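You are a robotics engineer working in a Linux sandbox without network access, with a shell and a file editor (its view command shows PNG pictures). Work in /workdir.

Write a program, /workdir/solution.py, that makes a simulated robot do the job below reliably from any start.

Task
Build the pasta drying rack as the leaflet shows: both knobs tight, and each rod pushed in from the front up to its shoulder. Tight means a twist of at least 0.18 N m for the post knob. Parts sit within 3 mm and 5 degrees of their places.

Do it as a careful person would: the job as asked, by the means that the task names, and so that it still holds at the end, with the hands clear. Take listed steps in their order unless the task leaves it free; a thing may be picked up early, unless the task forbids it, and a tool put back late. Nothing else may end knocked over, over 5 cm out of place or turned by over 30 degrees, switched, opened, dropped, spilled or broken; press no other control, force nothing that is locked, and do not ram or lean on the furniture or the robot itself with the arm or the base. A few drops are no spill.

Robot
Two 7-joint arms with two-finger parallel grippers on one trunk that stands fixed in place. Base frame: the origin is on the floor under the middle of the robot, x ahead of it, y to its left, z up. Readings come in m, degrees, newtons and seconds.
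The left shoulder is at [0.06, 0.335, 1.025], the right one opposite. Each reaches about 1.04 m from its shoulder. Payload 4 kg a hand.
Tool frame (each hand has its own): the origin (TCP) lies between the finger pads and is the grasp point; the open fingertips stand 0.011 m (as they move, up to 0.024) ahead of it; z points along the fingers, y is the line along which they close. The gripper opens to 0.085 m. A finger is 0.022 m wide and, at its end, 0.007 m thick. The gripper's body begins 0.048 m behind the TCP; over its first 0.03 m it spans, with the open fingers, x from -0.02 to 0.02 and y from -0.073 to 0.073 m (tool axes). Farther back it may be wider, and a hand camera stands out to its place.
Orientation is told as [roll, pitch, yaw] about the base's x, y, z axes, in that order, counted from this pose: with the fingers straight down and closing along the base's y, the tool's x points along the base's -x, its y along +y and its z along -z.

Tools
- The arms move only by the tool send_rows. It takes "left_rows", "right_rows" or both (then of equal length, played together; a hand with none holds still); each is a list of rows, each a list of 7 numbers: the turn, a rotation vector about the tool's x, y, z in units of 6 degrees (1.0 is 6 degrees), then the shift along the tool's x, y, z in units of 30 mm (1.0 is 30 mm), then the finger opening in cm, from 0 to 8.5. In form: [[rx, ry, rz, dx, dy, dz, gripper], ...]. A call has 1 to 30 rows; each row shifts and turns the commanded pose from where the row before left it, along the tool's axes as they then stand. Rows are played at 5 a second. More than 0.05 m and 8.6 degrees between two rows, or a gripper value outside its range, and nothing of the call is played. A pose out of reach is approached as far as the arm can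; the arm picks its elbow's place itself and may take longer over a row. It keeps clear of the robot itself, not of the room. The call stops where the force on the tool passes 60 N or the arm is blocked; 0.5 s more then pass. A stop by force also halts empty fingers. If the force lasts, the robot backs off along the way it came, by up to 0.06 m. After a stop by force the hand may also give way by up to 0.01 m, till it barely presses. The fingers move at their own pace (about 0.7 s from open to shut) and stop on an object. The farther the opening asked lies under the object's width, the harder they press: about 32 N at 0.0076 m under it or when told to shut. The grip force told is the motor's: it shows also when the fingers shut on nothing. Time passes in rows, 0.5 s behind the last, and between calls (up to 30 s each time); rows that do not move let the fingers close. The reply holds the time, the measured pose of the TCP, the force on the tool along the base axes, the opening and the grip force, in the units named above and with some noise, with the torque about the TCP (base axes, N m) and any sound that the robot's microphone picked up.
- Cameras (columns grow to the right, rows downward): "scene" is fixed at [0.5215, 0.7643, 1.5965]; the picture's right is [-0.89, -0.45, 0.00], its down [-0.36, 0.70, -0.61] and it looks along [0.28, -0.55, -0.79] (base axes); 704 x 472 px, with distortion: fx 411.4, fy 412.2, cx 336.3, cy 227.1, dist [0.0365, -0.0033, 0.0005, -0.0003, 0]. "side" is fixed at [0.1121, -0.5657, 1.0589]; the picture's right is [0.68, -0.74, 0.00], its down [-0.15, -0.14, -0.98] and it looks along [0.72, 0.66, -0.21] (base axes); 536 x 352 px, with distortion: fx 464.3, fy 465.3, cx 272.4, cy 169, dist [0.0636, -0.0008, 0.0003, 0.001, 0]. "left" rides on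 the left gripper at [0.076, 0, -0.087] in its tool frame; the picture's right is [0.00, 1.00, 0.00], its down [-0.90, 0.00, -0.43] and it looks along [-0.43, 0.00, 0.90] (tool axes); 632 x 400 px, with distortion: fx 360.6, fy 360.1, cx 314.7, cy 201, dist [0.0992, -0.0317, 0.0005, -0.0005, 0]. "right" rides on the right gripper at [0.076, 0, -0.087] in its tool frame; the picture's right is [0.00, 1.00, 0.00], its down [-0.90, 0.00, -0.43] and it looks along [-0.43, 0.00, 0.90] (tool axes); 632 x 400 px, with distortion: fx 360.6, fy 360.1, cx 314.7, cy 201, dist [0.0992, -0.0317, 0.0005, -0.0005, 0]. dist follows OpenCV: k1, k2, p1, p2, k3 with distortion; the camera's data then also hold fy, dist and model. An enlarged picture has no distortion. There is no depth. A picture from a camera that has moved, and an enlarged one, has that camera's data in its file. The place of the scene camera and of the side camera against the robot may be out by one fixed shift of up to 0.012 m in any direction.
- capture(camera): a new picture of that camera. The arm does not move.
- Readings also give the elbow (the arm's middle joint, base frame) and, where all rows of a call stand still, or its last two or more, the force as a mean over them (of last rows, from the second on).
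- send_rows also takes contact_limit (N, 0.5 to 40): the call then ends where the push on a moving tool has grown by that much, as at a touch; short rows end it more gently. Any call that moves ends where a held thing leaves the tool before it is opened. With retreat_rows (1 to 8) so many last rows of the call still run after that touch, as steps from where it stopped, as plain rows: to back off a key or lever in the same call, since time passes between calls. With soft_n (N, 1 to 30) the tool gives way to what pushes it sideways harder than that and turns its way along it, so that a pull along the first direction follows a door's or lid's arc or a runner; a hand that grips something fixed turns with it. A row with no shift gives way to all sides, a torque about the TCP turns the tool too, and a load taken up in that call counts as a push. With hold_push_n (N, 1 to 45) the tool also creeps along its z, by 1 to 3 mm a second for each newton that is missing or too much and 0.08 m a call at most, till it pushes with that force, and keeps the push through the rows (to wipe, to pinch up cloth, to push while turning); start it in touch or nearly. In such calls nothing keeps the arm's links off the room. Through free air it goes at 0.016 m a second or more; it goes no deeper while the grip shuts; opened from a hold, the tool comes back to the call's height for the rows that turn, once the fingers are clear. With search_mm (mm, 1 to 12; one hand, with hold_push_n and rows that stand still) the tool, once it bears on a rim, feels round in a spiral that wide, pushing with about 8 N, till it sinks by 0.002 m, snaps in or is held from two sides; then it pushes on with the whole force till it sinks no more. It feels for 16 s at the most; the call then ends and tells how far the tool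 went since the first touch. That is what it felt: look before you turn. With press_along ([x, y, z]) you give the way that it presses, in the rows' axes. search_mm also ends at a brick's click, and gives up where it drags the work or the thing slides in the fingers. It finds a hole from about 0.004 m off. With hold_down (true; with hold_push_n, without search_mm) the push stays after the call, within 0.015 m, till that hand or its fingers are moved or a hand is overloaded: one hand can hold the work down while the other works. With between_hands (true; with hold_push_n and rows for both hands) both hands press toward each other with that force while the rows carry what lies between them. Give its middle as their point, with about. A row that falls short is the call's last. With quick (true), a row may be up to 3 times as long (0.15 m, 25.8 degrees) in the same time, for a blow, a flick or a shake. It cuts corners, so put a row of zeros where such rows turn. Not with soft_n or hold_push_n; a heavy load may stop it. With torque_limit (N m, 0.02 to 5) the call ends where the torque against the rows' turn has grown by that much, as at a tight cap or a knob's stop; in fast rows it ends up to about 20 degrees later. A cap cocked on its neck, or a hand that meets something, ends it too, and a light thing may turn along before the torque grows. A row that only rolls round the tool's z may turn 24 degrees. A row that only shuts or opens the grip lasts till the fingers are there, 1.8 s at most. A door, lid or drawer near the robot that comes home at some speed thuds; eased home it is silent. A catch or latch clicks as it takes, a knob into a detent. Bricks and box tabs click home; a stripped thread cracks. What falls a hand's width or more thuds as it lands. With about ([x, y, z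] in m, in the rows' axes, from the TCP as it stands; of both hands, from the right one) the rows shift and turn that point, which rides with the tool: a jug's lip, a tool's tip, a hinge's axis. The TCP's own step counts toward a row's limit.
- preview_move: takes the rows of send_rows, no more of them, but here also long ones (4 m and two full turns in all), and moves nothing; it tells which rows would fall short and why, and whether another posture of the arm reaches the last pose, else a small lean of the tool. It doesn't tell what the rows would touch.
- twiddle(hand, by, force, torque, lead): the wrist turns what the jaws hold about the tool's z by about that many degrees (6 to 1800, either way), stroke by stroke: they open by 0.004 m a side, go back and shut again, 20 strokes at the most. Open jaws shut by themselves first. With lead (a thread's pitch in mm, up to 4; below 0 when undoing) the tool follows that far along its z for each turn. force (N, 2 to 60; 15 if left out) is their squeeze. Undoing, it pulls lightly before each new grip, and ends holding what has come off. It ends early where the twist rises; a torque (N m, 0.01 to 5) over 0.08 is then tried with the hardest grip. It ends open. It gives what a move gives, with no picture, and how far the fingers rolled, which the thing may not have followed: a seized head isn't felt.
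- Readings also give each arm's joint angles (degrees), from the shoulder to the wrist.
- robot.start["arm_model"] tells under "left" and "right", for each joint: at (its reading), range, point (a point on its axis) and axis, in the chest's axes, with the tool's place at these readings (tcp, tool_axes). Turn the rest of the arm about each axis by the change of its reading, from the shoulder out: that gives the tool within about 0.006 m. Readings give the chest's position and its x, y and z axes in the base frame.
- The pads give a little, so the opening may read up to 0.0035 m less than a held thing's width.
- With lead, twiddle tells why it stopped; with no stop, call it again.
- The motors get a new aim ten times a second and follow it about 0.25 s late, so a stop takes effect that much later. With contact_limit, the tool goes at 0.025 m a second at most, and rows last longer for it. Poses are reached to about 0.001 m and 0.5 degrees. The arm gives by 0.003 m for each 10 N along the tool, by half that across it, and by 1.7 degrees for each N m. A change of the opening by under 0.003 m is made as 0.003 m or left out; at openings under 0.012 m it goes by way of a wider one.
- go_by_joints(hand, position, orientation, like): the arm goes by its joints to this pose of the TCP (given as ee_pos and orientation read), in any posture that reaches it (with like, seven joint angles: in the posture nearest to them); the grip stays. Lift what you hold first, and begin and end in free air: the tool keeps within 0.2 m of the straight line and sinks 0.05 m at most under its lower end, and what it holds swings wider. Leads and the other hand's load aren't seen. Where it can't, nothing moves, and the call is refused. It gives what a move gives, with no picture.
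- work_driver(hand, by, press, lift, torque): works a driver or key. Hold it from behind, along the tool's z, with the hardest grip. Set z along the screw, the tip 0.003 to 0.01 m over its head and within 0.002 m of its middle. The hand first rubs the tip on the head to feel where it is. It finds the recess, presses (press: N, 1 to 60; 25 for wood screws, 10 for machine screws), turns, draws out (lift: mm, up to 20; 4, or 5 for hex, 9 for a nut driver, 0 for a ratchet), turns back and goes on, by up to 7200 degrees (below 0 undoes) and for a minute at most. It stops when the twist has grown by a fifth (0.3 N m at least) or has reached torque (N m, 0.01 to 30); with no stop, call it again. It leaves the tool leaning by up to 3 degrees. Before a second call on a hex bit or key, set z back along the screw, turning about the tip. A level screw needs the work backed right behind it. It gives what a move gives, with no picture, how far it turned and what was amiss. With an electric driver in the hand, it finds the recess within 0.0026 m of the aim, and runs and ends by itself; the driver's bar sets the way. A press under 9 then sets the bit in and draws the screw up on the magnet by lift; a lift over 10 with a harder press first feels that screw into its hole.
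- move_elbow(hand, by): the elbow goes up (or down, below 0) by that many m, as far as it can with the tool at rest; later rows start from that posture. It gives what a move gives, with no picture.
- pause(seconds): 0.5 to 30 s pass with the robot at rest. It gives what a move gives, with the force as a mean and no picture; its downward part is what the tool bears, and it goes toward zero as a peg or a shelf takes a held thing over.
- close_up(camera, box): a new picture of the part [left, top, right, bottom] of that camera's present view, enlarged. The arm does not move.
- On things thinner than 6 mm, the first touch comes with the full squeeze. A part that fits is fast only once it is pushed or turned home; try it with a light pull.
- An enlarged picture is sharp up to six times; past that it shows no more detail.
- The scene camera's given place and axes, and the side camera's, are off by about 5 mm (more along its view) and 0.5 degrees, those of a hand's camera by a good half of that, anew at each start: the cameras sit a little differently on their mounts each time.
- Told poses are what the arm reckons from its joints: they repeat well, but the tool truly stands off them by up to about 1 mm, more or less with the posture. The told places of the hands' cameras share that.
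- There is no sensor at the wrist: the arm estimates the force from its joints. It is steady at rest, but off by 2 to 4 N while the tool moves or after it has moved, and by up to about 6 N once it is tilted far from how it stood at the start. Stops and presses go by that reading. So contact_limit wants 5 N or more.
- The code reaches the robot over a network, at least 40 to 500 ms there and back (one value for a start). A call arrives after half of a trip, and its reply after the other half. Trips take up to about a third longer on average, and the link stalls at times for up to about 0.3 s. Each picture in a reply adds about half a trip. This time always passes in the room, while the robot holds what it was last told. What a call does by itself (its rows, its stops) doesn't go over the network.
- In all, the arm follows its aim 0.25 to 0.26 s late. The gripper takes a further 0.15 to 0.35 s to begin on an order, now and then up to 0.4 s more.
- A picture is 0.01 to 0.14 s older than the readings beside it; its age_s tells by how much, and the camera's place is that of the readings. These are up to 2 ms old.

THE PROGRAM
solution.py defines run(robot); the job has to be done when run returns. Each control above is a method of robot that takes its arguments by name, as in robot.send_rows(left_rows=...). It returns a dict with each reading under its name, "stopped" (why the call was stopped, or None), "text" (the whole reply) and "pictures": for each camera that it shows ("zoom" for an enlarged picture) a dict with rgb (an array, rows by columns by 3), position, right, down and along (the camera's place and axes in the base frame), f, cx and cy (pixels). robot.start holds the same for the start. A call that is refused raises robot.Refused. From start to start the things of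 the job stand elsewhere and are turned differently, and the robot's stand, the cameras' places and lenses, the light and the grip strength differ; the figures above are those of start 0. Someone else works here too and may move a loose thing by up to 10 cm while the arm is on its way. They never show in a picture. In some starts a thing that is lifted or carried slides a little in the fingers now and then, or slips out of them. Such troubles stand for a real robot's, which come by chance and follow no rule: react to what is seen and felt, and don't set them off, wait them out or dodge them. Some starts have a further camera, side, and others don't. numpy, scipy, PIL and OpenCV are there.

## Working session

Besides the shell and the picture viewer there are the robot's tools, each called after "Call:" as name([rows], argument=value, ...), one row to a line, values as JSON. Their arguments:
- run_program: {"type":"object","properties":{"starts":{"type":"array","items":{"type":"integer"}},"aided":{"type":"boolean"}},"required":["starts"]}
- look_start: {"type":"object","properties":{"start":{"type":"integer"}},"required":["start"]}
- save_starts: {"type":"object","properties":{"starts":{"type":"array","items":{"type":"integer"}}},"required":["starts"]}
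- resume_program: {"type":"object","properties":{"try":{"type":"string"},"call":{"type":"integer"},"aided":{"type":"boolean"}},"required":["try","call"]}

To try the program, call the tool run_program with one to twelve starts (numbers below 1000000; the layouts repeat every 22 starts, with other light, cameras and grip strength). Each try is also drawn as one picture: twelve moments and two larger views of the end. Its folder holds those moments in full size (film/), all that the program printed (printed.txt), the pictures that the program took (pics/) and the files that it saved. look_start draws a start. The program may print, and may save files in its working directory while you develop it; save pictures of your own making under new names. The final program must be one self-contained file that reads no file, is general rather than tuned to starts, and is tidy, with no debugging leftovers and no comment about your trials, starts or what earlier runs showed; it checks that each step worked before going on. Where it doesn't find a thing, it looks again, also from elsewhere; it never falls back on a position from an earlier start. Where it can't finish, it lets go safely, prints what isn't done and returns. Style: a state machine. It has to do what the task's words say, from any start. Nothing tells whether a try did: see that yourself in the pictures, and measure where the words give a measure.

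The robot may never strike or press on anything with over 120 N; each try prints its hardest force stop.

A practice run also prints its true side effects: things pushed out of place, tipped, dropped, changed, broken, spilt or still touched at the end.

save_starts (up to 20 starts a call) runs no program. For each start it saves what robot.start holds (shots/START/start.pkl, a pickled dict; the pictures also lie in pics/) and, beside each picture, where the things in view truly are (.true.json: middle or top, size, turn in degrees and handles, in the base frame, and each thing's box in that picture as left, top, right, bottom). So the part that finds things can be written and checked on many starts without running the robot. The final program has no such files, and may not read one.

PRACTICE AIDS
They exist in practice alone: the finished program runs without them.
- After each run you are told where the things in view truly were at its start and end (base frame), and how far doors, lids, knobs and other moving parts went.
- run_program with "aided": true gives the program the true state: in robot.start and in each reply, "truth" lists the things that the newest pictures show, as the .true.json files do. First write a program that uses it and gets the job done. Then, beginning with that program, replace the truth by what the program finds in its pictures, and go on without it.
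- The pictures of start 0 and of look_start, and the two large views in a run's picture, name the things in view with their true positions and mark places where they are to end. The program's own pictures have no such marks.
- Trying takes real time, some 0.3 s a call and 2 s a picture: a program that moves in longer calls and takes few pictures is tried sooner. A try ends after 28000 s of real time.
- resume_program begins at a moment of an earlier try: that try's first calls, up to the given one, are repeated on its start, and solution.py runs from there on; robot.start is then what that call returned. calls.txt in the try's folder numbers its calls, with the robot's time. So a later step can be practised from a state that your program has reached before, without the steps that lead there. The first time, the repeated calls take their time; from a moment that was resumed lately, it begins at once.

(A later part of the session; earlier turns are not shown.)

```bash
cd /workdir && cat src/g_seats.py && cat src/a_base.py
```

```text
# ---------------------------------------------------------------- the places of the parts

HOVER = 12 * MM                                 # gap at which a part is lined up with its place
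STAND_OFF = 42 * MM                             # gap at which it is first looked at

# How a part is off its place: still to go in, off the line, the angle, and still to go in for each lead.
Errors = namedtuple("Errors", "short aside angle leads")


class Seat:
    """The place of one part in the rack, and the way into it."""

    shape = depth = None                        # depth: how far the part goes in
    out = Z                                     # the way out, in the part's frame
    leads = np.zeros((1, 3))                    # the points of the part that go in first
    viewing = 0.22, 30                          # distance and elevation from which to watch
    tolerance = 2.5 * MM, 2.8 * MM, 4.5         # of the first three Errors

    def __init__(self, name, foot, under=(), spot=0):
        self.name, self.foot, self.under, self.spot = name, foot, under, spot * MM
        self.part, self.done, self.firm_strokes = None, False, 0

    def take(self, part):
        """Notes which part, if any, is in this place."""
        (part or self.part).fitted = part is not None
        self.part, self.firm_strokes = part, 0

    def bases(self):
        """The parts that take this one."""
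        return [seat.part for seat in self.under] or [self.foot]

    def place(self):
        raise NotImplementedError

    def short_of(self, home, distance):
        """The pose home, drawn out by that much."""
        return pose(distance * self.place()[:3, :3] @ self.out) @ home

    def courses(self):
        """The part's possible ways in, each a list of poses, and what speaks against each."""
        homes = self.place() @ self.shape.symmetries
        steps = np.linspace(self.depth + STAND_OFF, 0, 4)
        return np.stack([self.short_of(homes, step) for step in steps], axis=1), np.zeros(len(homes))

    def way(self, arm, tool_in_part, opening, part, **options):
        """The best way in, and away again, for an arm that holds the part like this."""
        courses, costs = self.courses()
        paths = courses @ tool_in_part
        paths = np.concatenate([paths, backed(paths[:, -1:], 20 * MM), backed(paths[:, -1:], 50 * MM)], axis=1)
        return arm.best_way(paths, hand_balls(opening), costs, but=[part], **options)

    def marks(self):
        """The points to watch while the part hovers."""
        return np.vstack([carry(self.short_of(self.place(), self.depth + gap), self.leads) for gap in (MM, HOVER)])

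    def errors(self, part):
        place = self.place()
        frame, out = part.like(place), place[:3, :3] @ self.out
        offset = frame[:3, 3] - place[:3, 3]
        angle = apart(frame, place)[1] if self.shape is BEAM else np.degrees(norm(frame[:3, 2] - place[:3, 2]))
        leads = (carry(frame, self.leads) - carry(place, self.leads)) @ out
        return Errors(offset @ out, norm(np.cross(offset, out)), angle, leads)

    def holds(self, part):
        """Whether the part is some way in."""
        short, aside, angle, _ = self.errors(part)
        return -5 * MM < short < self.depth and aside < 5 * MM and angle < 10

    def is_home(self, part):
        return self.holds(part) and np.all(np.less(self.errors(part)[:3], self.tolerance))

    def is_loose(self):
        """A knob counts as loose till three strokes have ended with more than the twist asked for."""
        return self.shape is KNOB and self.firm_strokes < 3

    def sits(self, part):
        return self.holds(part) if self.is_loose() else self.is_home(part)

    def at_rest(self, part):
        """The pose of a part that is home, with what is known better than the pictures tell it."""
        return self.short_of(part.like(self.place()), -self.errors(part).short)

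    def enter(self, arm, tool_at, aside=np.zeros(3)):
        """Brings the part up to the mouth of its place. tool_at gives the tool's pose that far short of home."""
        lead = carry(arm.grip, self.leads).mean(axis=0)
        arm.feel(tool_at(self.depth + 7 * MM))
        for gap in (4, 2):
            arm.creep(pose(aside) @ tool_at(self.depth + gap * MM), lead)
        return lead


class PostSeat(Seat):
    shape, depth, leads = POST, TENON * MM, np.array([-TENON * MM * Z])

    def place(self):
        return self.foot.pose @ pose(self.spot * Y)

    def drive(self, arm, tool_at, glance):
        lead = self.enter(arm, tool_at)
        arm.creep(tool_at(0), lead)
        if self.errors(arm.load).short > self.depth - 5 * MM:
            arm.play([arm.row()] * 3, None, hold_push_n=8, search_mm=3, press_along=(-arm.tool[2, :3]).tolist())
        if self.errors(arm.load).short > self.depth / 2:
            raise Trouble("the post stands on the rim of its socket")


class BeamSeat(Seat):
    shape, depth, out, viewing = BEAM, STUD * MM, X, (0.3, 30)
    leads = np.array([(-BEAM_HEIGHT / 2, 0, z) for z in POST_SPOTS]) * MM
    ABOVE, STEP, BELOW = (BEAM_HEIGHT + np.array([3, 0, -4])) * MM

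    def place(self):
        """The beam's frame has x up, y to the back and z to the left."""
        tips = np.array([carry(post.pose, (POST_HEIGHT + STUD) * MM * Z) for post in self.bases()])
        left = unit((tips[0] - tips[1]) * (1, 1, 0))
        left *= np.sign(left @ self.foot.pose[:3, 1])
        middle = tips.mean(axis=0) - (STUD - BEAM_HEIGHT / 2) * MM * Z
        return pose(middle, np.column_stack([Z, np.cross(left, Z), left]))

    def at_rest(self, part):
        frame = super().at_rest(part)
        left = unit(frame[:3, 2] * (1, 1, 0))
        return pose(frame[:3, 3], np.column_stack([Z, np.cross(left, Z), left]))

    def drive(self, arm, tool_at, glance):
        """Each stud has a step at the end of its thread. An end that rests there is lifted and set down anew."""
        lead = self.enter(arm, tool_at)
        arm.creep(tool_at(self.ABOVE), lead)
        for sideways in np.diff(spiral(30, 0.45 * MM), axis=0):
            ends = glance().leads
            if ends.max() > self.depth - 3 * MM:
                raise Trouble("the beam is not on both studs")
            self.set_ends(arm, self.BELOW - ends)
            ends = glance().leads
            caught = ends > self.STEP - MM
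            if not caught.any():
                self.set_ends(arm, ends.min() - ends)
                self.set_ends(arm, np.full(2, MM - ends.min()))
                return
            self.set_ends(arm, caught * (self.ABOVE - self.BELOW - MM))
            arm.slide(pose(sideways) @ arm.aim)
        raise Trouble("the beam does not slide down the studs")

    def set_ends(self, arm, rises):
        place = self.place()
        tilt = np.degrees((rises[0] - rises[1]) / np.ptp(self.leads[:, 2]))
        arm.slide(pose(rises.mean() * Z) @ turn(place[:3, 1], tilt, arm.load.middle) @ arm.aim,
                  pace=2 * MM, degrees=0.5, contact_limit=8)


class KnobSeat(Seat):
    shape, depth, viewing = KNOB, (STUD - BEAM_HEIGHT) * MM, (0.2, 18)
    ARCS = (120, 90, 60, 40)                    # degrees of one stroke
    BORE = 3.5 * MM                             # the knob drops this far over the stud before its thread begins

    def place(self):
        return self.bases()[0].pose @ pose((BEAM_HEIGHT / 2 * MM, 0, self.spot)) @ turn(Y, 90)

    def courses(self):
        """Down onto the stud, and then through one clockwise stroke."""
        starts = self.short_of(self.place(), self.depth / 2) @ self.shape.symmetries
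        courses = [np.stack([pose(50 * MM * Z) @ starts] + [starts @ turn(Z, -a) for a in np.linspace(0, arc, 7)], 1)
                   for arc in self.ARCS]
        return np.concatenate(courses), np.repeat(150 / np.array(self.ARCS), len(starts))

    def drive(self, arm, tool_at, glance):
        """A knob that comes to stand on the stud's end is lifted and set down anew, a little to the side."""
        for offset in spiral(6, 0.45 * MM):
            lead = self.enter(arm, tool_at, offset)
            arm.creep(pose(offset) @ tool_at(self.depth - self.BORE - 1.2 * MM), lead)
            if self.errors(arm.load).short < self.depth - 2 * MM:
                break
        short, aside, angle, _ = glance()
        if short > self.depth - 1.2 * MM or aside > 3 * MM or angle > 9:
            raise Trouble("the knob is not over the stud")


class RodSeat(Seat):
    shape, depth, out, leads, viewing = ROD, ROD_THIN * MM, -Z, np.array([ROD_THIN * MM * Z]), (0.24, 35)
    tolerance = 1.6 * MM, 4 * MM, 7

    def place(self):
        return self.bases()[0].pose @ pose((0, -BEAM_WIDTH / 2 * MM, self.spot)) @ turn(X, -90)

    def marks(self):
        return carry(self.place(), np.outer((-2, -12, -70), Z) * MM)

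    def drive(self, arm, tool_at, glance):
        """The rack tips under less force than the arm can feel, so the pictures must show the rod going in."""
        lead, short = self.enter(arm, tool_at), self.depth
        for _ in range(7):
            step = np.interp(self.depth - short, (0, 45 * MM), (18 * MM, 42 * MM))
            arm.creep(tool_at(max(short - step, 10 * MM)), lead)
            short, seen = self.errors(arm.load).short, glance().short
            if seen > min(short + 8 * MM, self.depth - 5 * MM):
                break
            if short < 13 * MM:
                self.push(arm, max(seen - short, 0))
                return
        raise Trouble("the rod does not go into its hole")

    def push(self, arm, extra=0.0):
        """Pushes the held rod a little beyond home, which the rack's play allows, and lets the rack come upright."""
        end = self.short_of(arm.aim, -min(self.errors(arm.load).short, 22 * MM))
        arm.feel(self.short_of(end, -3.5 * MM - extra), limit=11)
        if self.errors(arm.load).short < -MM:
            arm.slide(self.short_of(end, -MM))


def seats_of(foot):
    """The places in the leaflet's order. Of two posts or knobs, the farther one comes first."""
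    spots = sorted(POST_SPOTS, key=lambda spot: -carry(foot.pose, spot * MM * Y)[:2] @ (1, -0.7))
    sides = ["left" if spot > 0 else "right" for spot in spots]
    posts = [PostSeat(f"{side} post", foot, spot=spot) for side, spot in zip(sides, spots)]
    beam = BeamSeat("beam", foot, posts)
    knobs = [KnobSeat(f"{side} knob", foot, [beam], spot) for side, spot in zip(sides, spots)]
    return posts + [beam] + knobs + [RodSeat(f"rod {k + 1}", foot, [beam], z) for k, z in enumerate(ROD_SPOTS)]
"""Builds the pasta drying rack as its leaflet shows: posts, beam, knobs, rods.

Things are found in the pictures of the two hand cameras, by colour and outline.
One hand carries a part to its place, the other one watches, and the part goes in
once the pictures show it in line. The state machine is the class Job at the end.
"""
import heapq
import itertools
from collections import Counter, namedtuple

import cv2
import numpy as np
from numpy.linalg import inv, norm
from scipy import ndimage
from scipy.linalg import block_diag
from scipy.spatial.transform import Rotation

MM = 0.001
X, Y, Z = np.eye(3)


class Trouble(Exception):
    """A step did not go as it should have."""


class NoWay(Trouble):
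    """A move cannot be made."""


# ---------------------------------------------------------------- poses (4 x 4 matrices)

def pose(position=(0, 0, 0), axes=np.eye(3)):
    result = np.eye(4)
    result[:3, :3], result[:3, 3] = axes, position
    return result


def turn(axis, degrees, about=(0, 0, 0)):
    axes = Rotation.from_rotvec(np.multiply(axis, degrees), degrees=True).as_matrix()
    return pose(about - axes @ about, axes)


def small_move(six):
    """The pose for a shift and a rotation vector."""
    return pose(six[:3], Rotation.from_rotvec(six[3:]).as_matrix())


def carry(frame, points):
    return np.asarray(points) @ frame[:3, :3].T + frame[:3, 3]


def unit(vectors):
    return vectors / np.maximum(norm(vectors, axis=-1, keepdims=True), 1e-12)


def dot(a, b):
    return np.sum(a * b, axis=-1)


def difference(new, old):
    """Shift and rotation vector, along the base axes, that lead from one pose to another."""
    return np.r_[new[:3, 3] - old[:3, 3], Rotation.from_matrix(new[:3, :3] @ old[:3, :3].T).as_rotvec()]


def moved(frame, six):
    """The inverse of difference."""
    return pose(frame[:3, 3] + six[:3], Rotation.from_rotvec(six[3:]).as_matrix() @ frame[:3, :3])


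def apart(a, b):
    """Distance and angle in degrees between two poses."""
    six = difference(a, b)
    return norm(six[:3]), np.degrees(norm(six[3:]))


def levelled(frame):
    """The pose with the same heading and its z axis upright."""
    return pose(frame[:3, 3]) @ turn(Z, np.degrees(np.arctan2(frame[1, 0], frame[0, 0])))


def leaning(position, heading, lean):
    """A tool pose, camera on top, whose fingers lean out of the vertical toward a heading."""
    return pose(position) @ turn(Z, heading) @ turn(Y, -lean) @ turn(X, 180)


def spiral(count, spacing):
    """Level offsets that spread evenly from the middle outward."""
    steps = np.arange(count)
    return spacing * np.sqrt(steps)[:, None] * np.c_[np.cos(2.4 * steps), np.sin(2.4 * steps), 0 * steps]
```

```bash
cd /workdir && cat src/f_motion.py
```

```text
# ---------------------------------------------------------------- moving

FINGERS_DOWN = np.diag([-1.0, 1.0, -1.0])
STEEPEST = 0.07                                 # go_by_joints lets the fingers point no more upward than this

# What a travelling arm keeps clear of: things, the trunk, the other arm, the table's edge with a load, and tilting.
MARGINS = np.array([20, 20, 25, 10, 0]) * MM
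CLOSE = np.array([1.5, 10, 6]) * MM             # the first three of them for an arm at work

# One of several tool paths that were offered to an arm, with its postures along it.
Way = namedtuple("Way", "cost index path postures")


def gap_between(balls, others):
    """For each set of balls, the least gap to the other balls."""
    (centres, radii), (other_centres, other_radii) = balls, others
    other_centres = other_centres.reshape(-1, 3)
    squares = dot(centres, centres)[..., None] + dot(other_centres, other_centres) - 2 * centres @ other_centres.T
    gaps = np.sqrt(np.maximum(squares, 0)) - np.resize(other_radii, len(other_centres))
    return (gaps.min(axis=-1) - radii).min(axis=-1)


def backed(tool, distance):
    return tool @ pose(-distance * Z)


class Arm:
    """One arm with its gripper and camera. Both arms share the dict of readings."""

    def __init__(self, name, robot, readings, table):
        self.name, self.robot, self.readings, self.table = name, robot, readings, table
        chest = pose(readings["chest position"], np.transpose(readings["chest axes"]))
        self.linkage = Linkage(readings["arm_model"][name], chest)
        self.other = None
        self.aim, self.opening = self.tool, min(self.gap, WIDE_OPEN)     # as last commanded
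        self.strength = 0.0                                              # of the hardest grip so far, in N
        self.load = self.grip = None                                     # the held part, and its pose in the tool
        self.mount, self.table_tint = np.zeros(6), np.zeros(3)           # of the camera
        self.whim, self.chance = 0.0, np.random.default_rng(0)           # to do things another way after troubles
        self.refused = []                                                # postures that the robot found no way to

    @property
    def tool(self):
        axes = Rotation.from_euler("xyz", self.readings[self.name + "_orientation"], degrees=True).as_matrix()
        return pose(self.readings[self.name + "_ee_pos"], axes @ FINGERS_DOWN)

    @property
    def posture(self):
        return np.array(self.readings[self.name + "_joint angles"], float)

    @property
    def gap(self):
        return self.readings[self.name + "_finger_gap"]

    @property
    def parking(self):
        """Where the idle hand waits: as far out to its side as there is room."""
        for ahead, outward in ((0.44, 0.14), (0.42, 0.09), (0.40, 0.04), (0.38, 0.0)):
            spot = self.linkage.shoulder + (ahead, outward * self.linkage.side, 0.09)
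            if self.table.clearance(spot[None], 0.11) > 0:
                break
        return leaning(spot, 0, 15)

    def body(self, opening=None):
        """The balls of the hand and its load in the tool frame."""
        balls = hand_balls(self.gap if opening is None else opening)
        if self.load:
            load = self.load.shape.balls
            balls = np.vstack([balls, np.c_[carry(self.grip, load[:, :3]), load[:, 3]]])
        return balls

    def play_of_load(self):
        """How the load may be out: it can slide and swing between the pads, but hardly against them."""
        axes, lever = self.tool[:3, :3], self.load.pose[:3, 3] - carry(self.tool, PAD)
        shifts, turns = axes * (5, 1.2, 5) * MM, axes * np.radians([0.6, 2.5, 0.6])
        return np.block([[shifts, np.cross(turns.T, lever).T], [0 * shifts, turns]])

    def balls(self, body=None):
        """The balls of the arm as it stands."""
        centres, radii = self.linkage.balls(self.posture, self.body() if body is None else body)
        return centres[0] + (self.tool - self.linkage.forward(self.posture)[0])[:3, 3], radii

    # -- single calls

    def call(self, control, **arguments):
        try:
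            reply = getattr(self.robot, control)(**arguments)
        except self.robot.Refused as refusal:
            raise NoWay(f"{control} was refused: {refusal}") from None
        self.readings.update(reply)
        for arm in (self, self.other):
            if arm.load and arm.gap < 4 * MM:
                lost, arm.load, arm.aim = arm.load, None, arm.tool
                self.table.parts.remove(lost)
                raise Trouble(f"the {lost.shape.name} has slipped out of the {arm.name} hand")
            if arm.load:
                arm.load.pose = arm.tool @ arm.grip
        return reply

    def play(self, rows, end, **guards):
        """Sends rows that lead to the pose end. Tells whether the tool got there."""
        for first in range(0, len(rows), 30):
            reply = self.call("send_rows", **{self.name + "_rows": rows[first:first + 30]}, **guards)
            if reply["stopped"] or "out of reach" in reply["text"] or "search_mm" in guards:
                self.aim = self.tool
                return False
        self.aim = end
        return True

    def row(self, step=np.eye(4)):
        degrees = Rotation.from_matrix(step[:3, :3]).as_rotvec(degrees=True)
        return np.r_[degrees / 6, step[:3, 3] / 0.03, self.opening * 100].tolist()

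    def slide(self, *targets, pace=20 * MM, degrees=7.6, **guards):
        """Moves the tool in straight lines, at most pace and degrees to a row."""
        rows, last = [], self.aim
        for target in targets:
            start, (distance, angle) = last, apart(target, last)
            count = int(max(distance / pace, angle / degrees)) + 1
            for share in np.arange(1, count + 1) / count:
                following = moved(start, share * difference(target, start))
                rows.append(self.row(inv(last) @ following))
                last = following
        return self.play(rows, last, **guards)

    def feel(self, target, limit=8):
        """Moves slowly, and stops at a touch."""
        return self.slide(target, pace=5 * MM, contact_limit=limit)

    def creep(self, target, point):
        """Like feel, but makes up for how far a point of the tool frame lags behind its aim."""
        return self.feel(pose(carry(self.aim, point) - carry(self.tool, point)) @ target)

    def fingers(self, opening):
        if opening != self.opening:
            self.opening = opening
            self.play([self.row()], self.aim)
            self.strength = max(self.strength, self.readings[self.name + "_grasp_force"])

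    def twist(self, point):
        """The torque on the resting tool about the vertical through a point."""
        self.call("pause", seconds=0.5)
        lever = self.tool[:3, 3] - point
        return (self.readings[self.name + "_torque"] + np.cross(lever, self.readings[self.name + "_ft_force"]))[2]

    def twist_let_go(self, point, opening):
        """Opens the fingers, and tells by how much the twist has fallen; the reading's offset drops out of that."""
        held = self.twist(point)
        self.fingers(opening)
        return held - self.twist(point)

    def hold(self, part):
        self.load, self.grip = part, inv(self.tool) @ part.pose

    def let_go(self, opening):
        self.load = None
        self.fingers(opening)

    def picture(self):
        arms = [arm.balls(hand_balls(arm.gap)) for arm in (self, self.other)]
        picture = self.call("capture", camera=self.name)["pictures"][self.name]
        return View(picture, self, [np.concatenate(column) for column in zip(*arms)])

    # -- planning

    def gaps(self, balls, but, avoid):
        """For each set of the arm's balls, the gaps to things, to the trunk and to the balls to avoid."""
        centres, radii = balls
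        trunk = (centres[:, :-5, 0] - radii[:-5]).min(axis=1) - self.linkage.shoulder[0]
        return np.c_[self.table.clearance(centres, radii, but), trunk,
                     gap_between(balls, avoid) if avoid else np.ones(len(trunk))]

    def misgiving(self, postures):
        """What speaks against postures that are like refused ones."""
        return sum(3 * (np.abs(postures - refused).max(axis=-1) < 25) for refused in self.refused)

    def ways(self, paths, body, costs=0.0, but=(), margins=CLOSE, avoid=None, near=None):
        """Yields the tool paths that the arm can follow without touching anything, first those easy and near."""
        paths = np.asarray(paths)
        lowest = (paths[..., 2, :3] @ body[:, :3].T + paths[..., 2, 3:] - body[:, 3]).min(axis=-1)
        span = norm(paths[..., :3, 3] - self.linkage.lengths[2] * paths[..., :3, 2] - self.linkage.shoulder, axis=-1)
        hopeful = np.flatnonzero(np.all((lowest > self.table.height) & (paths[..., 2, 2] < STEEPEST)
                                        & (span < self.linkage.lengths[:2].sum()), axis=1))
        postures, strain = self.linkage.follow(paths[hopeful])
        costs = costs + self.chance.uniform(0, self.whim, len(paths))
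        strain += costs[hopeful, None] + self.misgiving(postures[:, 0])
        if near is not None:
            strain += np.abs(postures[:, 0] - near).max(axis=-1) / 250
        for k in np.argsort(strain.min(axis=1)):
            for s in np.argsort(strain[k])[[0, 4]]:
                if np.isfinite(strain[k, s]):
                    if np.all(self.gaps(self.linkage.balls(postures[k, :, s], body), but, avoid) > margins[:3]):
                        yield Way(strain[k, s], hopeful[k], paths[hopeful[k]], postures[k, :, s])
                        break

    def best_way(self, *arguments, **options):
        return next(self.ways(*arguments, **options), None)

    def easiest(self, tool, near):
        """The posture for a tool pose that is easiest and not far from another one, or None."""
        postures = self.linkage.postures(tool)
        costs = self.linkage.strain(postures) + self.misgiving(postures) + np.abs(postures - near).max(axis=-1) / 400
        return postures[costs.argmin()] if np.isfinite(costs.min()) else None

    def room(self, postures, offsets=0.0):
        """For each posture the gaps that MARGINS are meant for. A knob is to be carried about upright."""
        centres, radii = self.linkage.balls(postures, self.body())
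        tools = self.linkage.forward(postures)[0]
        inside, upright = np.ones(len(tools)), 1.15 * STEEPEST - tools[:, 2, 2]
        if self.load:
            inside = self.table.read(self.table.inside, tools @ self.grip @ np.r_[self.load.shape.middle, 1])
            if self.load.shape is KNOB:
                upright = np.minimum(upright, (tools @ self.grip)[:, 2, 2] - 0.25)
        return np.c_[self.gaps((centres + offsets, radii), [self.load], self.other.balls()), inside, upright]

    def can_stand(self, tool):
        posture = self.easiest(tool, self.posture)
        return posture is not None and np.all(self.room([posture]) > MARGINS)

    def waypoints(self, start, goal):
        """Postures that a route may go through: above its ends and its middle, and some at random."""
        nodes = [self.easiest(self.parking, start)]
        for end in (start, goal, (start + goal) / 2):
            tool = self.linkage.forward(end)[0]
            nodes += [self.easiest(pose((ahead, 0, up)) @ tool, end)
                      for ahead in (0, -0.09, 0.06) for up in (0.06, 0.16, 0.3)]
            nodes += [end - (0, up, 0, 0, 0, 0, 0) for up in (10, 20, 32)]
        nodes += list(np.linspace(start, goal, 30) + self.chance.normal((0, -15, 0, 0, 0, 0, 0), 20, (30, 7)))
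        return np.array([node for node in nodes if node is not None and np.isfinite(self.linkage.strain(node))])

    def route(self, goal):
        """Postures through which the arm gets to the goal posture, clear of everything; None if there are none."""
        start = self.posture
        slack = (self.tool - self.linkage.forward(start)[0])[:3, 3]
        ends = np.r_[self.room([start], slack), self.room([goal])]
        nodes = np.vstack([start, goal, *self.waypoints(start, goal)])
        margins = np.tile(MARGINS, (len(nodes), 1))
        margins[:2] = np.minimum(MARGINS, ends - np.array([3, 3, 3, 40, 12]) * MM)
        margins[:, 3:] = margins[:, 3:].min(axis=0)
        nodes = nodes[np.r_[True, True, np.all(self.room(nodes) >= margins, axis=1)[2:]]]
        queue, reached = [(0.0, 0.0, [0])] if ends[1, :3].min() > 0 else [], set()
        while queue:
            _, length, chain = heapq.heappop(queue)
            if chain[-1] in reached:
                continue
            if len(chain) > 1:
                a, b = chain[-2:]
                shares = np.linspace(0, 1, int(np.abs(nodes[b] - nodes[a]).max() / 2.5) + 3)[:, None]
                gaps = self.room(nodes[a] + shares * (nodes[b] - nodes[a]), ((1 - shares) * slack * (a == 0))[:, None])
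                if np.any(gaps < margins[a] + shares * (margins[b] - margins[a])):
                    continue
            if chain[-1] == 1:
                return [nodes[k] for k in chain]
            reached.add(chain[-1])
            for k in set(range(len(nodes))) - reached:
                longer = length + self.effort(nodes[chain[-1]], nodes[k])
                heapq.heappush(queue, (longer + norm(nodes[k] - goal), longer, chain + [k]))
        return None

    def effort(self, start, end):
        """What a move by the joints costs, counted in degrees."""
        doubt = np.max(self.misgiving(np.linspace(start, end, 7)[1:])) + self.chance.uniform(0, self.whim)
        return norm(end - start) + 20 + 100 * doubt

    def legs(self, start, end):
        """The ends of the legs of a move by the joints, each so short that the tool strays little."""
        line = np.linspace(start, end, 9)
        points = self.linkage.forward(line)[0][:, :3, 3]
        stray = norm(points - np.linspace(points[0], points[-1], 9), axis=1).max()
        if stray < 0.1 and points[:, 2].min() > points[[0, -1], 2].min() - 0.02:
            return [end]
        return self.legs(start, line[4]) + self.legs(line[4], end)

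    # -- whole moves

    def travel(self, tool, insist=True, posture=None):
        """Goes to a tool pose by the joints, round what is in the way. If it insists, an idle arm has to make room."""
        posture = self.easiest(tool, self.posture) if posture is None else posture
        if posture is None:
            raise NoWay(f"the {self.name} arm does not reach that far")
        route = self.route(posture)
        if route is None:
            if insist and not self.other.load:
                self.other.park(insist=False)
            route = self.route(posture) or self.route(posture)
        if route is None:
            raise NoWay(f"the {self.name} arm finds no free way")
        for start, end in zip(route, route[1:]):
            for leg in self.legs(start, end):
                self.swing_to(leg)

    def swing_to(self, posture):
        target = self.linkage.forward(posture)[0]
        axes = target[:3, :3] @ FINGERS_DOWN
        yaw, pitch = np.arctan2(axes[1, 0], axes[0, 0]), np.arctan2(-axes[2, 0], norm(axes[:2, 0]))
        rolled = (rotations(2, yaw) @ rotations(1, pitch)).T @ axes
        try:
            reply = self.call("go_by_joints", hand=self.name, position=target[:3, 3].tolist(), like=posture.tolist(),
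                              orientation=np.degrees([np.arctan2(rolled[2, 1], rolled[1, 1]), pitch, yaw]).tolist())
        except NoWay:
            self.refused.append(posture)
            raise
        self.aim = self.tool
        if reply["stopped"]:
            raise Trouble(f"the {self.name} arm was stopped on its way: {reply['stopped']}")

    def back_off(self):
        """Draws an empty hand back from whatever it is close to."""
        if not self.load and self.room([self.posture])[0, :3].min() < 12 * MM:
            self.feel(backed(self.aim, 40 * MM))

    def park(self, insist=True):
        if apart(self.tool, self.parking)[0] > 0.01:
            self.travel(self.parking, insist)

    def begin(self, way):
        """Goes to the start of a way, after the other arm, if idle, has made room for all of it."""
        if not self.other.load and gap_between(self.sweep(way), self.other.balls()).min() < 60 * MM:
            self.other.park()
        self.travel(way.path[0], posture=way.postures[0])

    def sweep(self, way):
        """The room that the arm needs for a way. The more the tool turns, the more the elbow wanders."""
        postures = self.linkage.postures(way.path)[:, :len(Linkage.SWIVELS):2]
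        wander = np.array([[20 + 0.8 * apart(tool, way.path[0])[1]] for tool in way.path])
        likely = np.abs(postures - way.postures[:, None])[..., 2] < wander
        centres, radii = self.linkage.balls(way.postures, self.body())
        links, link_radii = self.linkage.balls(postures[likely], np.zeros((0, 4)))
        return (np.vstack([*centres, *links])[None],
                np.r_[np.tile(radii, len(centres)), np.tile(link_radii, len(links))])

    def look_at(self, points, subjects, distance, elevation, count=1, avoid=None, unlike=()):
        """Pictures, from different sides, in which, if it can be, nothing but the subjects hides the points."""
        points = np.atleast_2d(points)
        grid = np.array(list(itertools.product(range(-135, 136, 15), (14, 23, 35, 50, 65, 80, 95), (1, 1.3, 1.7),
                                               (0, -50, 50))))
        cameras = np.tile(np.eye(4), (len(grid), 1, 1))
        angles = grid[:, [0, 1, 3]] + (0, 90, -90)
        cameras[:, :3, :3] = Rotation.from_euler("ZYZ", angles, degrees=True).as_matrix()
        sights = cameras[:, :3, 2]
        cameras[:, :3, 3] = points.mean(axis=0) - distance * grid[:, 2:3] * (sights - 0.12 * cameras[:, :3, 1])
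        local = (points - cameras[:, None, :3, 3]) @ cameras[:, :3, :3]
        framed = np.all(np.abs(local[..., :2] / local[..., 2:] + (0, 0.14)) < (0.72, 0.33), axis=(1, 2))
        costs = ((grid[:, 1] - elevation) / 30) ** 2 + 2 * (grid[:, 2] - 1) + np.abs(grid[:, 3]) / 200 + 3 * ~framed
        blockers = [part for part in self.table.parts if part not in subjects]
        other_arm = self.other.balls(hand_balls(self.other.gap))

        def free_sight(way):
            eye = cameras[way.index, :3, 3]
            rays = np.linspace(points, eye, 30)
            return (gap_between((rays[3:].reshape(1, -1, 3), 0), other_arm)[0] > 6 * MM
                    and in_sight(eye, rays[1], blockers).mean() > 0.6)

        views = list(unlike)
        for _ in range(count):
            alike = sum(5 * np.clip(sights @ view.pose[:3, 2], 0, 1) ** 4 for view in views)
            ways, any_ways = itertools.tee(self.ways(
                (cameras @ inv(CAMERA))[:, None], hand_balls(WIDE_OPEN), costs + alike,
                margins=MARGINS, avoid=avoid or self.other.balls(), near=self.posture))
            for way in itertools.islice(itertools.chain(filter(free_sight, ways), any_ways), 60):
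                try:
                    self.travel(way.path[0], posture=way.postures[0])
                except NoWay:
                    continue
                self.fingers(WIDE_OPEN)
                views.append(self.picture())
                break
        return views[len(unlike):]
```

```bash
cd /workdir && cat src/c_shapes.py && cat src/e_table.py && cat dev/lean.py && cat resume.py && cat build.sh
```

```text
# ---------------------------------------------------------------- the parts (sizes in mm)

class Solid:
    """A convex piece of a part: a cross-section drawn along z, scaled at each level."""

    def __init__(self, colour, section, levels, centre=(0, 0), bevel=0.0):
        rings = np.array([np.c_[section * scale + centre, np.full(len(section), z)] for z, scale in levels]) * MM
        following = np.roll(rings, -1, axis=1)
        sides = unit(np.cross(following[:-1] - rings[:-1], rings[1:] - rings[:-1]))
        cap = np.broadcast_to(Z, sides[:1].shape)
        faces = np.concatenate([-cap, sides, cap])
        edges = np.concatenate([np.stack(group, axis=2).reshape(-1, 4, 3) for group in (
            (rings, following, faces[:-1], faces[1:]), (rings[:-1], rings[1:], sides, np.roll(sides, 1, axis=1)))])
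        counts = np.ceil(norm(edges[:, 1] - edges[:, 0], axis=1) / (4 * MM)).astype(int)
        shares = np.concatenate([(np.arange(n) + 0.5) / n for n in counts])[:, None]
        edges = np.repeat(edges, counts, axis=0)
        self.colour, self.bevel, self.corners = colour, bevel * MM, rings.reshape(-1, 3)
        self.edge_points = edges[:, 0] + shares * (edges[:, 1] - edges[:, 0])
        self.edge_ways, self.edge_faces = unit(edges[:, 1] - edges[:, 0]), edges[:, 2:]
        self.normals = np.vstack([sides.reshape(-1, 3), Z, -Z])
        self.offsets = (self.normals @ self.corners.T).max(axis=1)
        self.half = np.ptp(self.corners, axis=0) / 2
        self.middle = self.corners.min(axis=0) + self.half
        self.roundness = self.half[0] if len(section) > 4 else 0.0

    def outline(self, eye):
        """Points of the outline seen from eye, with its direction and its outward normal there.

        A flat face shows no colour of its own at a glancing angle, so its far edge is left out.
        """
        sight = unit(self.edge_points - eye)
        facing = -dot(self.edge_faces, sight[:, None])
        on = np.prod(facing, axis=1) < 0
        if not self.roundness:
            on &= (facing.max(axis=1) > 0.24) | (facing.max(axis=1) < 0.015)
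        corner = self.edge_faces[on].sum(axis=1)
        outward = unit(np.cross(self.edge_ways[on], sight[on]))
        outward *= np.sign(dot(outward, corner))[:, None]
        return self.edge_points[on] + self.bevel * (outward - corner), self.edge_ways[on], outward

    def entry(self, eye, points):
        """Where the rays from eye enter the solid, as a share of the way to the points; infinite for a miss."""
        result = np.full(len(points), np.inf)
        rays = points - eye
        close = norm(np.cross(unit(rays), self.middle - eye), axis=1) < norm(self.half)
        rates = rays[close] @ self.normals.T + 1e-12
        shares = (self.offsets - self.normals @ eye) / rates
        first, last = np.where(rates < 0, shares, 0).max(axis=1), np.where(rates > 0, shares, np.inf).min(axis=1)
        result[close] = np.where(first < last, first, np.inf)
        return result


class Hole:
    """The rim of a round or square hole in a face."""

    colour = "hole"

    def __init__(self, middle, face, size, square=False):
        across = np.roll(face, 1)
        angles = (np.arange(16) // 4 * 4 if square else np.arange(16))[:, None] * np.pi / 8
        self.face = face
        self.outward = np.cos(angles) * across + np.sin(angles) * np.cross(face, across)
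        self.ways = np.cross(face, self.outward)
        along = (np.arange(16) % 4 - 1.5)[:, None] * 0.4 * square
        self.points = (middle + size / 2 * (self.outward + along * self.ways)) * MM

    def outline(self, eye):
        on = unit(eye - self.points) @ self.face > 0.4
        return self.points[on], self.ways[on], self.outward[on]


def block(colour, x, y, low, high, **more):
    return Solid(colour, np.array([(x, y), (-x, y), (-x, -y), (x, -y)]) / 2, [(low, 1), (high, 1)], **more)


def turned(colour, *levels):
    """A round solid from pairs of z and diameter."""
    angles = np.arange(24) * np.pi / 12
    return Solid(colour, np.c_[np.cos(angles), np.sin(angles)] / 2, levels)


# tool is the tool's pose in the part's frame; a grasp that is not final only serves to move the part.
Grasp = namedtuple("Grasp", "tool width opening cost final")


def grasp_across(width, gape, at, slant, bite, cost=0.0, spin=0, flipped=False, final=True):
    """A grasp across a part's z axis. The fingers slant toward +z and reach bite beyond the axis."""
    depth = fingertip(width * MM) - (bite - 11 * abs(np.sin(np.radians(slant)))) / np.cos(np.radians(slant)) * MM
    tool = turn(Z, spin) @ pose(at * MM * Z) @ turn(Y, slant - 90) @ pose(-depth * Z) @ turn(Z, 180 * flipped)
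    return Grasp(tool, width * MM, (width + gape) * MM, cost, final)


class Shape:
    """A kind of part. Stances are its poses on a level top; contrast is how well its outline shows."""

    def __init__(self, name, count, solids, stances, symmetries, holes=(), grasps=(), contrast=1.0):
        self.name, self.count, self.solids, self.holes, self.grasps = name, count, solids, list(holes), grasps
        self.symmetries, self.contrast = np.array(symmetries), contrast
        self.corners = np.vstack([solid.corners for solid in solids])
        self.middle = (self.corners.min(axis=0) + self.corners.max(axis=0)) / 2
        self.stances = []
        for stance in stances:
            stance = stance @ pose(-self.middle)
            self.stances.append(pose(-carry(stance, self.corners)[:, 2].min() * Z) @ stance)
        self.balls = np.array([np.r_[solid.middle + share * (solid.half[2] - solid.half[0] / 2) * Z, solid.half[0]]
                               for solid in solids for share in np.linspace(-1, 1, int(solid.half[2] / 0.01) + 2)])

    def lies(self):
        """The poses that are hard to tell apart from above."""
        return [turn(Z, heading) @ stance for stance in self.stances
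                for heading in (range(0, 360, 30) if self is KNOB and abs(stance[2, 2]) < 0.5
                                else (0, 180) if self is POST else (0,))]


def spins(count):
    return np.array([turn(Z, 360 * k / count) for k in range(count)])


UPRIGHT = np.eye(4)
LYING = turn(Y, 90) @ turn(Z, 180)
POST_SPOTS = (140, -140)
ROD_SPOTS = (100, 60, 20, -20, -60, -100)
TENON, POST_HEIGHT, STUD, BEAM_HEIGHT, BEAM_WIDTH, KNOB_HEAD, ROD_THIN, ROD_THICK = 22, 190, 39, 28, 30, 25.5, 135, 95
THREAD_LEAD = 1.25 * MM
TIGHT = 0.18 + 0.04                             # N m, with a margin for the reading

FOOT = Shape("foot", 1, [block("marble", 120, 340, -30, 0, bevel=0.8)], [UPRIGHT], spins(2),
             holes=[Hole(y * Y, Z, 17, square=True) for y in POST_SPOTS])
REST = Shape("rod rest", 1,
             [block("walnut", 140, 210, 0, 10)] + [block("walnut", 12, 210, 10, 25, centre=(x, 0)) for x in (60, -60)],
             [UPRIGHT], spins(2), contrast=0.4)
POST = Shape("post", 2,
             [block("beech", 24, 24, 0, POST_HEIGHT, bevel=0.8), block("beech", 16, 16, -TENON, 0),
              turned("steel", (POST_HEIGHT, 8), (POST_HEIGHT + STUD, 8))],
             [LYING], spins(4),
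             grasps=[grasp_across(24, gape, at, slant, 9, abs(at - 105) / 100 + abs(slant + 20) / 50 + 4 / gape)
                     for gape in (16, 8) for at in (75, 105, 135) for slant in (-35, -20, -10, 0, 25)])
BEAM = Shape("beam", 1, [block("oak", BEAM_HEIGHT, BEAM_WIDTH, -160, 160)],
             [LYING, LYING @ turn(Z, 90)], [UPRIGHT] + [turn(axis, 180) for axis in (X, Y, Z)],
             holes=[Hole(s * BEAM_HEIGHT / 2 * X + z * Z, s * X, 9.4) for s in (1, -1) for z in POST_SPOTS]
             + [Hole(s * BEAM_WIDTH / 2 * Y + z * Z, s * Y, 10.4) for s in (1, -1) for z in ROD_SPOTS],
             grasps=[grasp_across(width, 16, at, slant, 11, abs(at) / 50 + abs(slant) / 100, spin)
                     for width, spin in ((BEAM_WIDTH, 0), (BEAM_HEIGHT, 90))
                     for at in (0, -55, 55) for slant in (-45, -25, 0, 25, 45)])
KNOB = Shape("knob", 2,
             [turned("red", (15.7, 21.7), (21, 30), (30, 30), (35, 17)), turned("red", (0, 21.7), (15.7, 21.7))],
             [UPRIGHT, turn(X, 180), LYING], spins(24),
             grasps=[grasp_across(29.3, gape, KNOB_HEAD, slant, bite, abs(slant + 35) / 50 + 4 / gape + 8 / bite)
                     for gape in (18, 9) for slant in (-60, -45, -35, -27, 0) for bite in (19, 12)]
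             + [grasp_across(29.3, gape, KNOB_HEAD, slant, bite, 4 - slant / 50 + 4 / gape, final=False)
                for gape in (18, 9) for slant, bite in ((80, 11.7), (60, 10.3))])
ROD = Shape("rod", 6,
            [turned("beech", (0, 10), (ROD_THIN - 10, 10), (ROD_THIN, 6)), turned("beech", (-70, 14), (0, 14)),
             turned("green", (-ROD_THICK, 14), (-70, 14))],
            [LYING], spins(24),
            grasps=[grasp_across(14, gape, at, slant, bite, abs(at + 22) / 80 + abs(slant - 15) / 60 + 3 / gape
                                 + 4 / bite + flipped / 4, flipped=flipped)
                    for gape in (13, 7) for at in (-22, -70) for slant in (-20, 0, 20, 40) for bite in (10, 5)
                    for flipped in (False, True)]
            + [grasp_across(10, 9, at, slant, 5, 2 + at / 100, flipped=flipped, final=False)
               for at in (20, 50, 80, 110) for slant in (-20, 0, 20) for flipped in (False, True)])
SHAPES = (FOOT, REST, BEAM, POST, KNOB, ROD)


class Part:
    """One thing of the job, and where it is believed to be."""

    def __init__(self, shape, frame):
        self.shape, self.pose = shape, frame
        self.fitted = False

    @property
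    def middle(self):
        return carry(self.pose, self.shape.middle)

    def like(self, other):
        """Of the poses that look the same as the present one, that nearest to another pose."""
        return min(self.pose @ self.shape.symmetries, key=lambda frame: norm(frame - other))

    def distance(self, points):
        """How far points are from the part; 0 or less inside it."""
        local = carry(inv(self.pose), points)
        result = np.inf
        for solid in self.shape.solids:
            beyond = np.abs(local - solid.middle) - solid.half
            sideways = norm(np.maximum(beyond[..., :2] + solid.roundness, 0), axis=-1) - solid.roundness
            result = np.minimum(result, np.hypot(np.maximum(sideways, 0), np.maximum(beyond[..., 2], 0)))
        return result
# ---------------------------------------------------------------- what is on the table

SEEN = 0.55                                     # share of an outline that has to be borne out to find a part
STILL_SEEN = 0.42                               # and to confirm one
LYING_LEEWAY = leeway(4, 1.5, 0.5, 2)
FOUND_LEEWAY = leeway(4, 6, 2, 2)
FRESH_LEEWAY = leeway(2.5, 2.5, 1.2, 1.5)
FITTED_LEEWAY = {FOOT: leeway(2, 0.4, 0.02, 0.5), POST: leeway(1.5, 0.4, 0.5, 1), BEAM: leeway(2.5, 0.4, 0.15, 0.5),
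                 KNOB: leeway(2, 2, 0.5, 1), ROD: leeway(2.5, 1, 1, 1)}


def depth_in(region):
    """For each cell how far inside the region it lies; below 0 outside."""
    return ndimage.distance_transform_edt(region) - ndimage.distance_transform_edt(~region)


class Table:
    """The table top, the parts on it, and where other things stand."""

    def __init__(self, height):
        self.height, self.parts = height, []
        self.inside = self.room = None          # charts of the distance to the edge and to other things

    def every(self, shape, fitted=None):
        return [part for part in self.parts if part.shape is shape and fitted in (None, part.fitted)]

    def standing(self):
        return [part for part in self.parts if part.fitted]

    def loose(self):
        return [part for part in self.parts if not part.fitted and part.shape is not FOOT]

    def find_top(self, views):
        """The table top's rough height, from the wooden parts on it, and its outline."""
        self.height = Chart(views, cell=8 * MM).sharpest("beech", np.arange(0.6, 0.92, 0.01)) - 18 * MM
        chart = Chart(views)
        (blue,), _ = chart.mean(["table"], self.height)
        labels, count = ndimage.label(ndimage.binary_opening(blue > 0.5, iterations=3))
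        if not count:
            raise Trouble("the table top is not in view")
        cells = np.argwhere(labels.T == np.bincount(labels[labels > 0]).argmax()).astype(np.int32)
        top = cv2.fillConvexPoly(np.zeros(blue.shape, np.uint8), cv2.convexHull(cells), 1)
        self.inside = depth_in(top > 0) * chart.cell

    def find_room(self, views):
        """Whatever hides the table top, or the floor beside it, in every view and is no part counts as tall."""
        chart = Chart(views)
        top, floor = np.max([likeness for likeness, _ in chart.layers(["table", "floor"], self.height)], axis=0) > 0.3
        free = top | ndimage.binary_opening(floor, iterations=5) & (self.inside < 0)
        points = np.dstack([chart.grid, np.full(free.shape, self.height + 10 * MM)])
        for part in self.parts:
            free |= part.distance(points) < 15 * MM
        free[:np.argwhere(self.inside > 20 * MM)[:, 0].min()] = True
        self.room = -depth_in(ndimage.binary_opening(~free, np.ones((21, 21)))) * chart.cell

    @staticmethod
    def read(chart, points):
        cells = ((points[..., :2] - Chart.CORNER) / Chart.EXTENT * chart.shape).astype(int)
        return chart[tuple(np.moveaxis(np.clip(cells, 0, np.array(chart.shape) - 1), -1, 0))]

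    def clearance(self, centres, radii, but=()):
        """For each set of balls, the least gap to the table top, the parts and the tall things."""
        gaps = centres[..., 2] - self.height
        if self.room is not None:
            gaps = np.minimum(gaps, self.read(self.room, centres))
        low, high = centres.reshape(-1, 3).min(axis=0) - 0.1, centres.reshape(-1, 3).max(axis=0) + 0.1
        for part in self.parts:
            corners = carry(part.pose, part.shape.corners)
            if part not in but and np.all(corners.max(axis=0) > low) and np.all(corners.min(axis=0) < high):
                gaps = np.minimum(gaps, part.distance(centres))
        return (gaps - radii).min(axis=-1)

    def free_spots(self, part, stance):
        """The poses in which a part can be laid down in that stance, the near ones first."""
        frames = np.array([pose((x, y, self.height)) @ lie for lie in spins(12) @ stance
                           for x in np.arange(0.45, 0.85, 0.04) for y in np.arange(-0.5, 0.6, 0.05)])
        centres = part.shape.balls[:, :3] @ np.swapaxes(frames[:, :3, :3], 1, 2) + frames[:, None, :3, 3]
        gaps = np.min([other.distance(centres) for other in self.parts if other is not part]
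                      + [self.read(self.room, centres), self.read(self.inside, centres) + 0.07], axis=(0, 2))
        frames = frames[(gaps > 0.045) & (self.read(self.inside, centres.mean(axis=1)) > 0.06)]
        return sorted(frames, key=lambda frame: norm(carry(frame, part.shape.middle) - part.middle * (0.8, 0.8, 1)))

    def missing(self):
        return [shape for shape in SHAPES if len(self.every(shape)) < shape.count]

    def adopt(self, views, shape, frames):
        """Adds missing parts of that shape, where the views bear out one of the poses."""
        found = [fitted_alone(views, shape, frame, FOUND_LEEWAY, self.standing()) for frame in frames]
        for support, frame in sorted(found, key=lambda pair: -pair[0]):
            if support > SEEN * shape.contrast and shape in self.missing() and not self.taken(Part(shape, frame)):
                self.parts.append(Part(shape, frame))

    def find_missing(self, views, raised=(0,)):
        """Looks for the missing parts on the table top, or that many mm above it; for rods first on their rest."""
        chart = Chart(views, self.standing())
        for shape in self.missing():
            for lift in (17,) * (shape is ROD) + raised:
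                if shape in self.missing():
                    spots = chart.guesses(shape, self.height + lift * MM, self.inside > -10 * MM, shape.count + 3)
                    self.adopt(views, shape, [spot @ lie for spot in spots for lie in shape.lies()])

    def settle(self, part):
        """A part that seems to lie just above the top, or in it, lies on it."""
        lowest = carry(part.pose, part.shape.corners)[:, 2].min() - self.height
        stance = min((stance @ symmetry for stance in part.shape.stances for symmetry in part.shape.symmetries),
                     key=lambda frame: norm(frame[2, :3] - part.pose[2, :3]))
        rise = self.height + carry(stance, part.shape.middle)[2] - part.middle[2]
        if rise > -3 * MM and lowest < 3 * MM:
            part.pose = pose(rise * Z) @ part.pose

    def refresh(self, views, parts):
        """Brings loose parts up to date with the views. Returns those that are not seen where they were."""
        before = {part: part.pose for part in parts}
        support = fit(views, {part: LYING_LEEWAY for part in parts}, self.parts)
        for part in parts:
            self.settle(part)
            if support[part] < SEEN:
                part.pose = before[part]
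        return [part for part in parts if support[part] < STILL_SEEN * part.shape.contrast]

    def measure(self, views, parts, play=None):
        """Brings parts of the rack up to date if the views show the first, which may have more play, and another."""
        before = {part: part.pose for part in parts}
        leeways = {part: FITTED_LEEWAY[part.shape] for part in parts}
        if play is not None:
            leeways[parts[0]] = play
        first, *others = fit(views, leeways, self.parts).values()
        seen = min(first, max(others)) >= STILL_SEEN
        if not seen:
            for part in parts:
                part.pose = before[part]
        return seen

    def move_rack(self, foot):
        """If the foot has been found anew, the old one takes its place, with all that stands on it."""
        (found,) = self.every(FOOT)
        shift = levelled(found.like(foot.pose)) @ inv(levelled(foot.pose))
        self.parts[self.parts.index(found)] = foot
        for part in self.parts:
            if part.fitted or part is foot:
                part.pose = shift @ part.pose

    def taken(self, part):
        """Whether a known part is already where this one would be."""
        line = carry(part.pose, part.shape.balls[:, :3])
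        for other in self.parts:
            if REST not in (part.shape, other.shape):
                raised = line + np.clip(other.middle[2] - line[:, 2:], -12 * MM, 12 * MM) * Z
                if np.mean(other.distance(raised) < 3 * MM) > 0.35:
                    return True
        return False

    def calibrate(self, views):
        """Measures the cameras' mounts and the table top's height on the parts. The foot is known to be level."""
        (foot,) = self.every(FOOT)
        foot.pose = levelled(foot.pose)
        leeways = {part: FOUND_LEEWAY for part in self.parts} | {foot: leeway(4, 6, 0.01, 2)}
        for _ in range(2):
            fit(views, leeways, self.parts, mounts=True)
        self.height = carry(foot.pose, FOOT.corners)[:4, 2].mean()
exec(open('/workdir/dev/common.py').read())
import re
for run in sys.argv[1:]:
    s=open(f'runs/{run}/log.txt').read();out=[];prev=''
    for n,st,seat in re.findall(r'#(\d+) call \d+ == (\w+) (.*)',s):
        if prev in('verify','inspect') or st=='insert' and seat[:3]=='rod':
            j=loadjob(run,int(n));b=j.seats[2].part
            if b: out.append((seat[-1:] if seat[:3]=='rod' else seat[:1]+'k' if seat else 'E')+('i' if st=='insert' else '')+f':{(b.middle-j.seats[0].foot.pose[:3,3])[:2]@j.seats[0].foot.pose[:2,0]*1e3:.1f}')
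        prev=st
    print(run[9:],*(out if len(sys.argv)<4 else out[-1:]),end='\n' if len(sys.argv)<4 else '; ')
#!/usr/bin/env python3
# resume.py RUN STATE [experiment.py]  -> solution.py ; prints the call number
import sys,os,re,zlib,base64
run,n=sys.argv[1],int(sys.argv[2]);os.system('/workdir/build.sh dev >/dev/null')
d=f'/workdir/runs/{run}/';m=re.search(rf'#{n} call (\d+) (.*)',open(d+'log.txt').read())
call=int(m.group(1)) if m else -1
enc=lambda f:base64.b64encode(zlib.compress(open(d+f,'rb').read())).decode()
s=open('/workdir/solution.py').read()+f"""
import zlib,base64
_B=[zlib.decompress(base64.b64decode(x)) for x in ({enc(f's{n}.pkl')!r},{enc('maps.pkl')!r})]
def experiment(job,name): job.run(getattr(job,name))
"""+(open(sys.argv[3]).read() if len(sys.argv)>3 else '')+f"""
def _run(robot):
    _C[0]={call};_S[0]={n-1}
    name,job=_load(robot,*_B);experiment(job,name)
"""
open('/workdir/solution.py','w').write(s);print('try',run,'call',call,m and m.group(2))
#!/bin/bash
# build.sh [dev]
cd /workdir
python3 - "$@" <<'P'
import glob,sys
parts=[open(f).read().rstrip('\n') for f in sorted(glob.glob('src/[a-z]_*.py'))]
if 'dev' in sys.argv: parts+=[open(f).read() for f in ('dev/draw.py','dev/trace.py')]
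open('solution.py','w').write('\n\n\n'.join(parts)+'\n')
P
python3 -c "compile(open('solution.py').read(),'s','exec')" && wc -l solution.py
```

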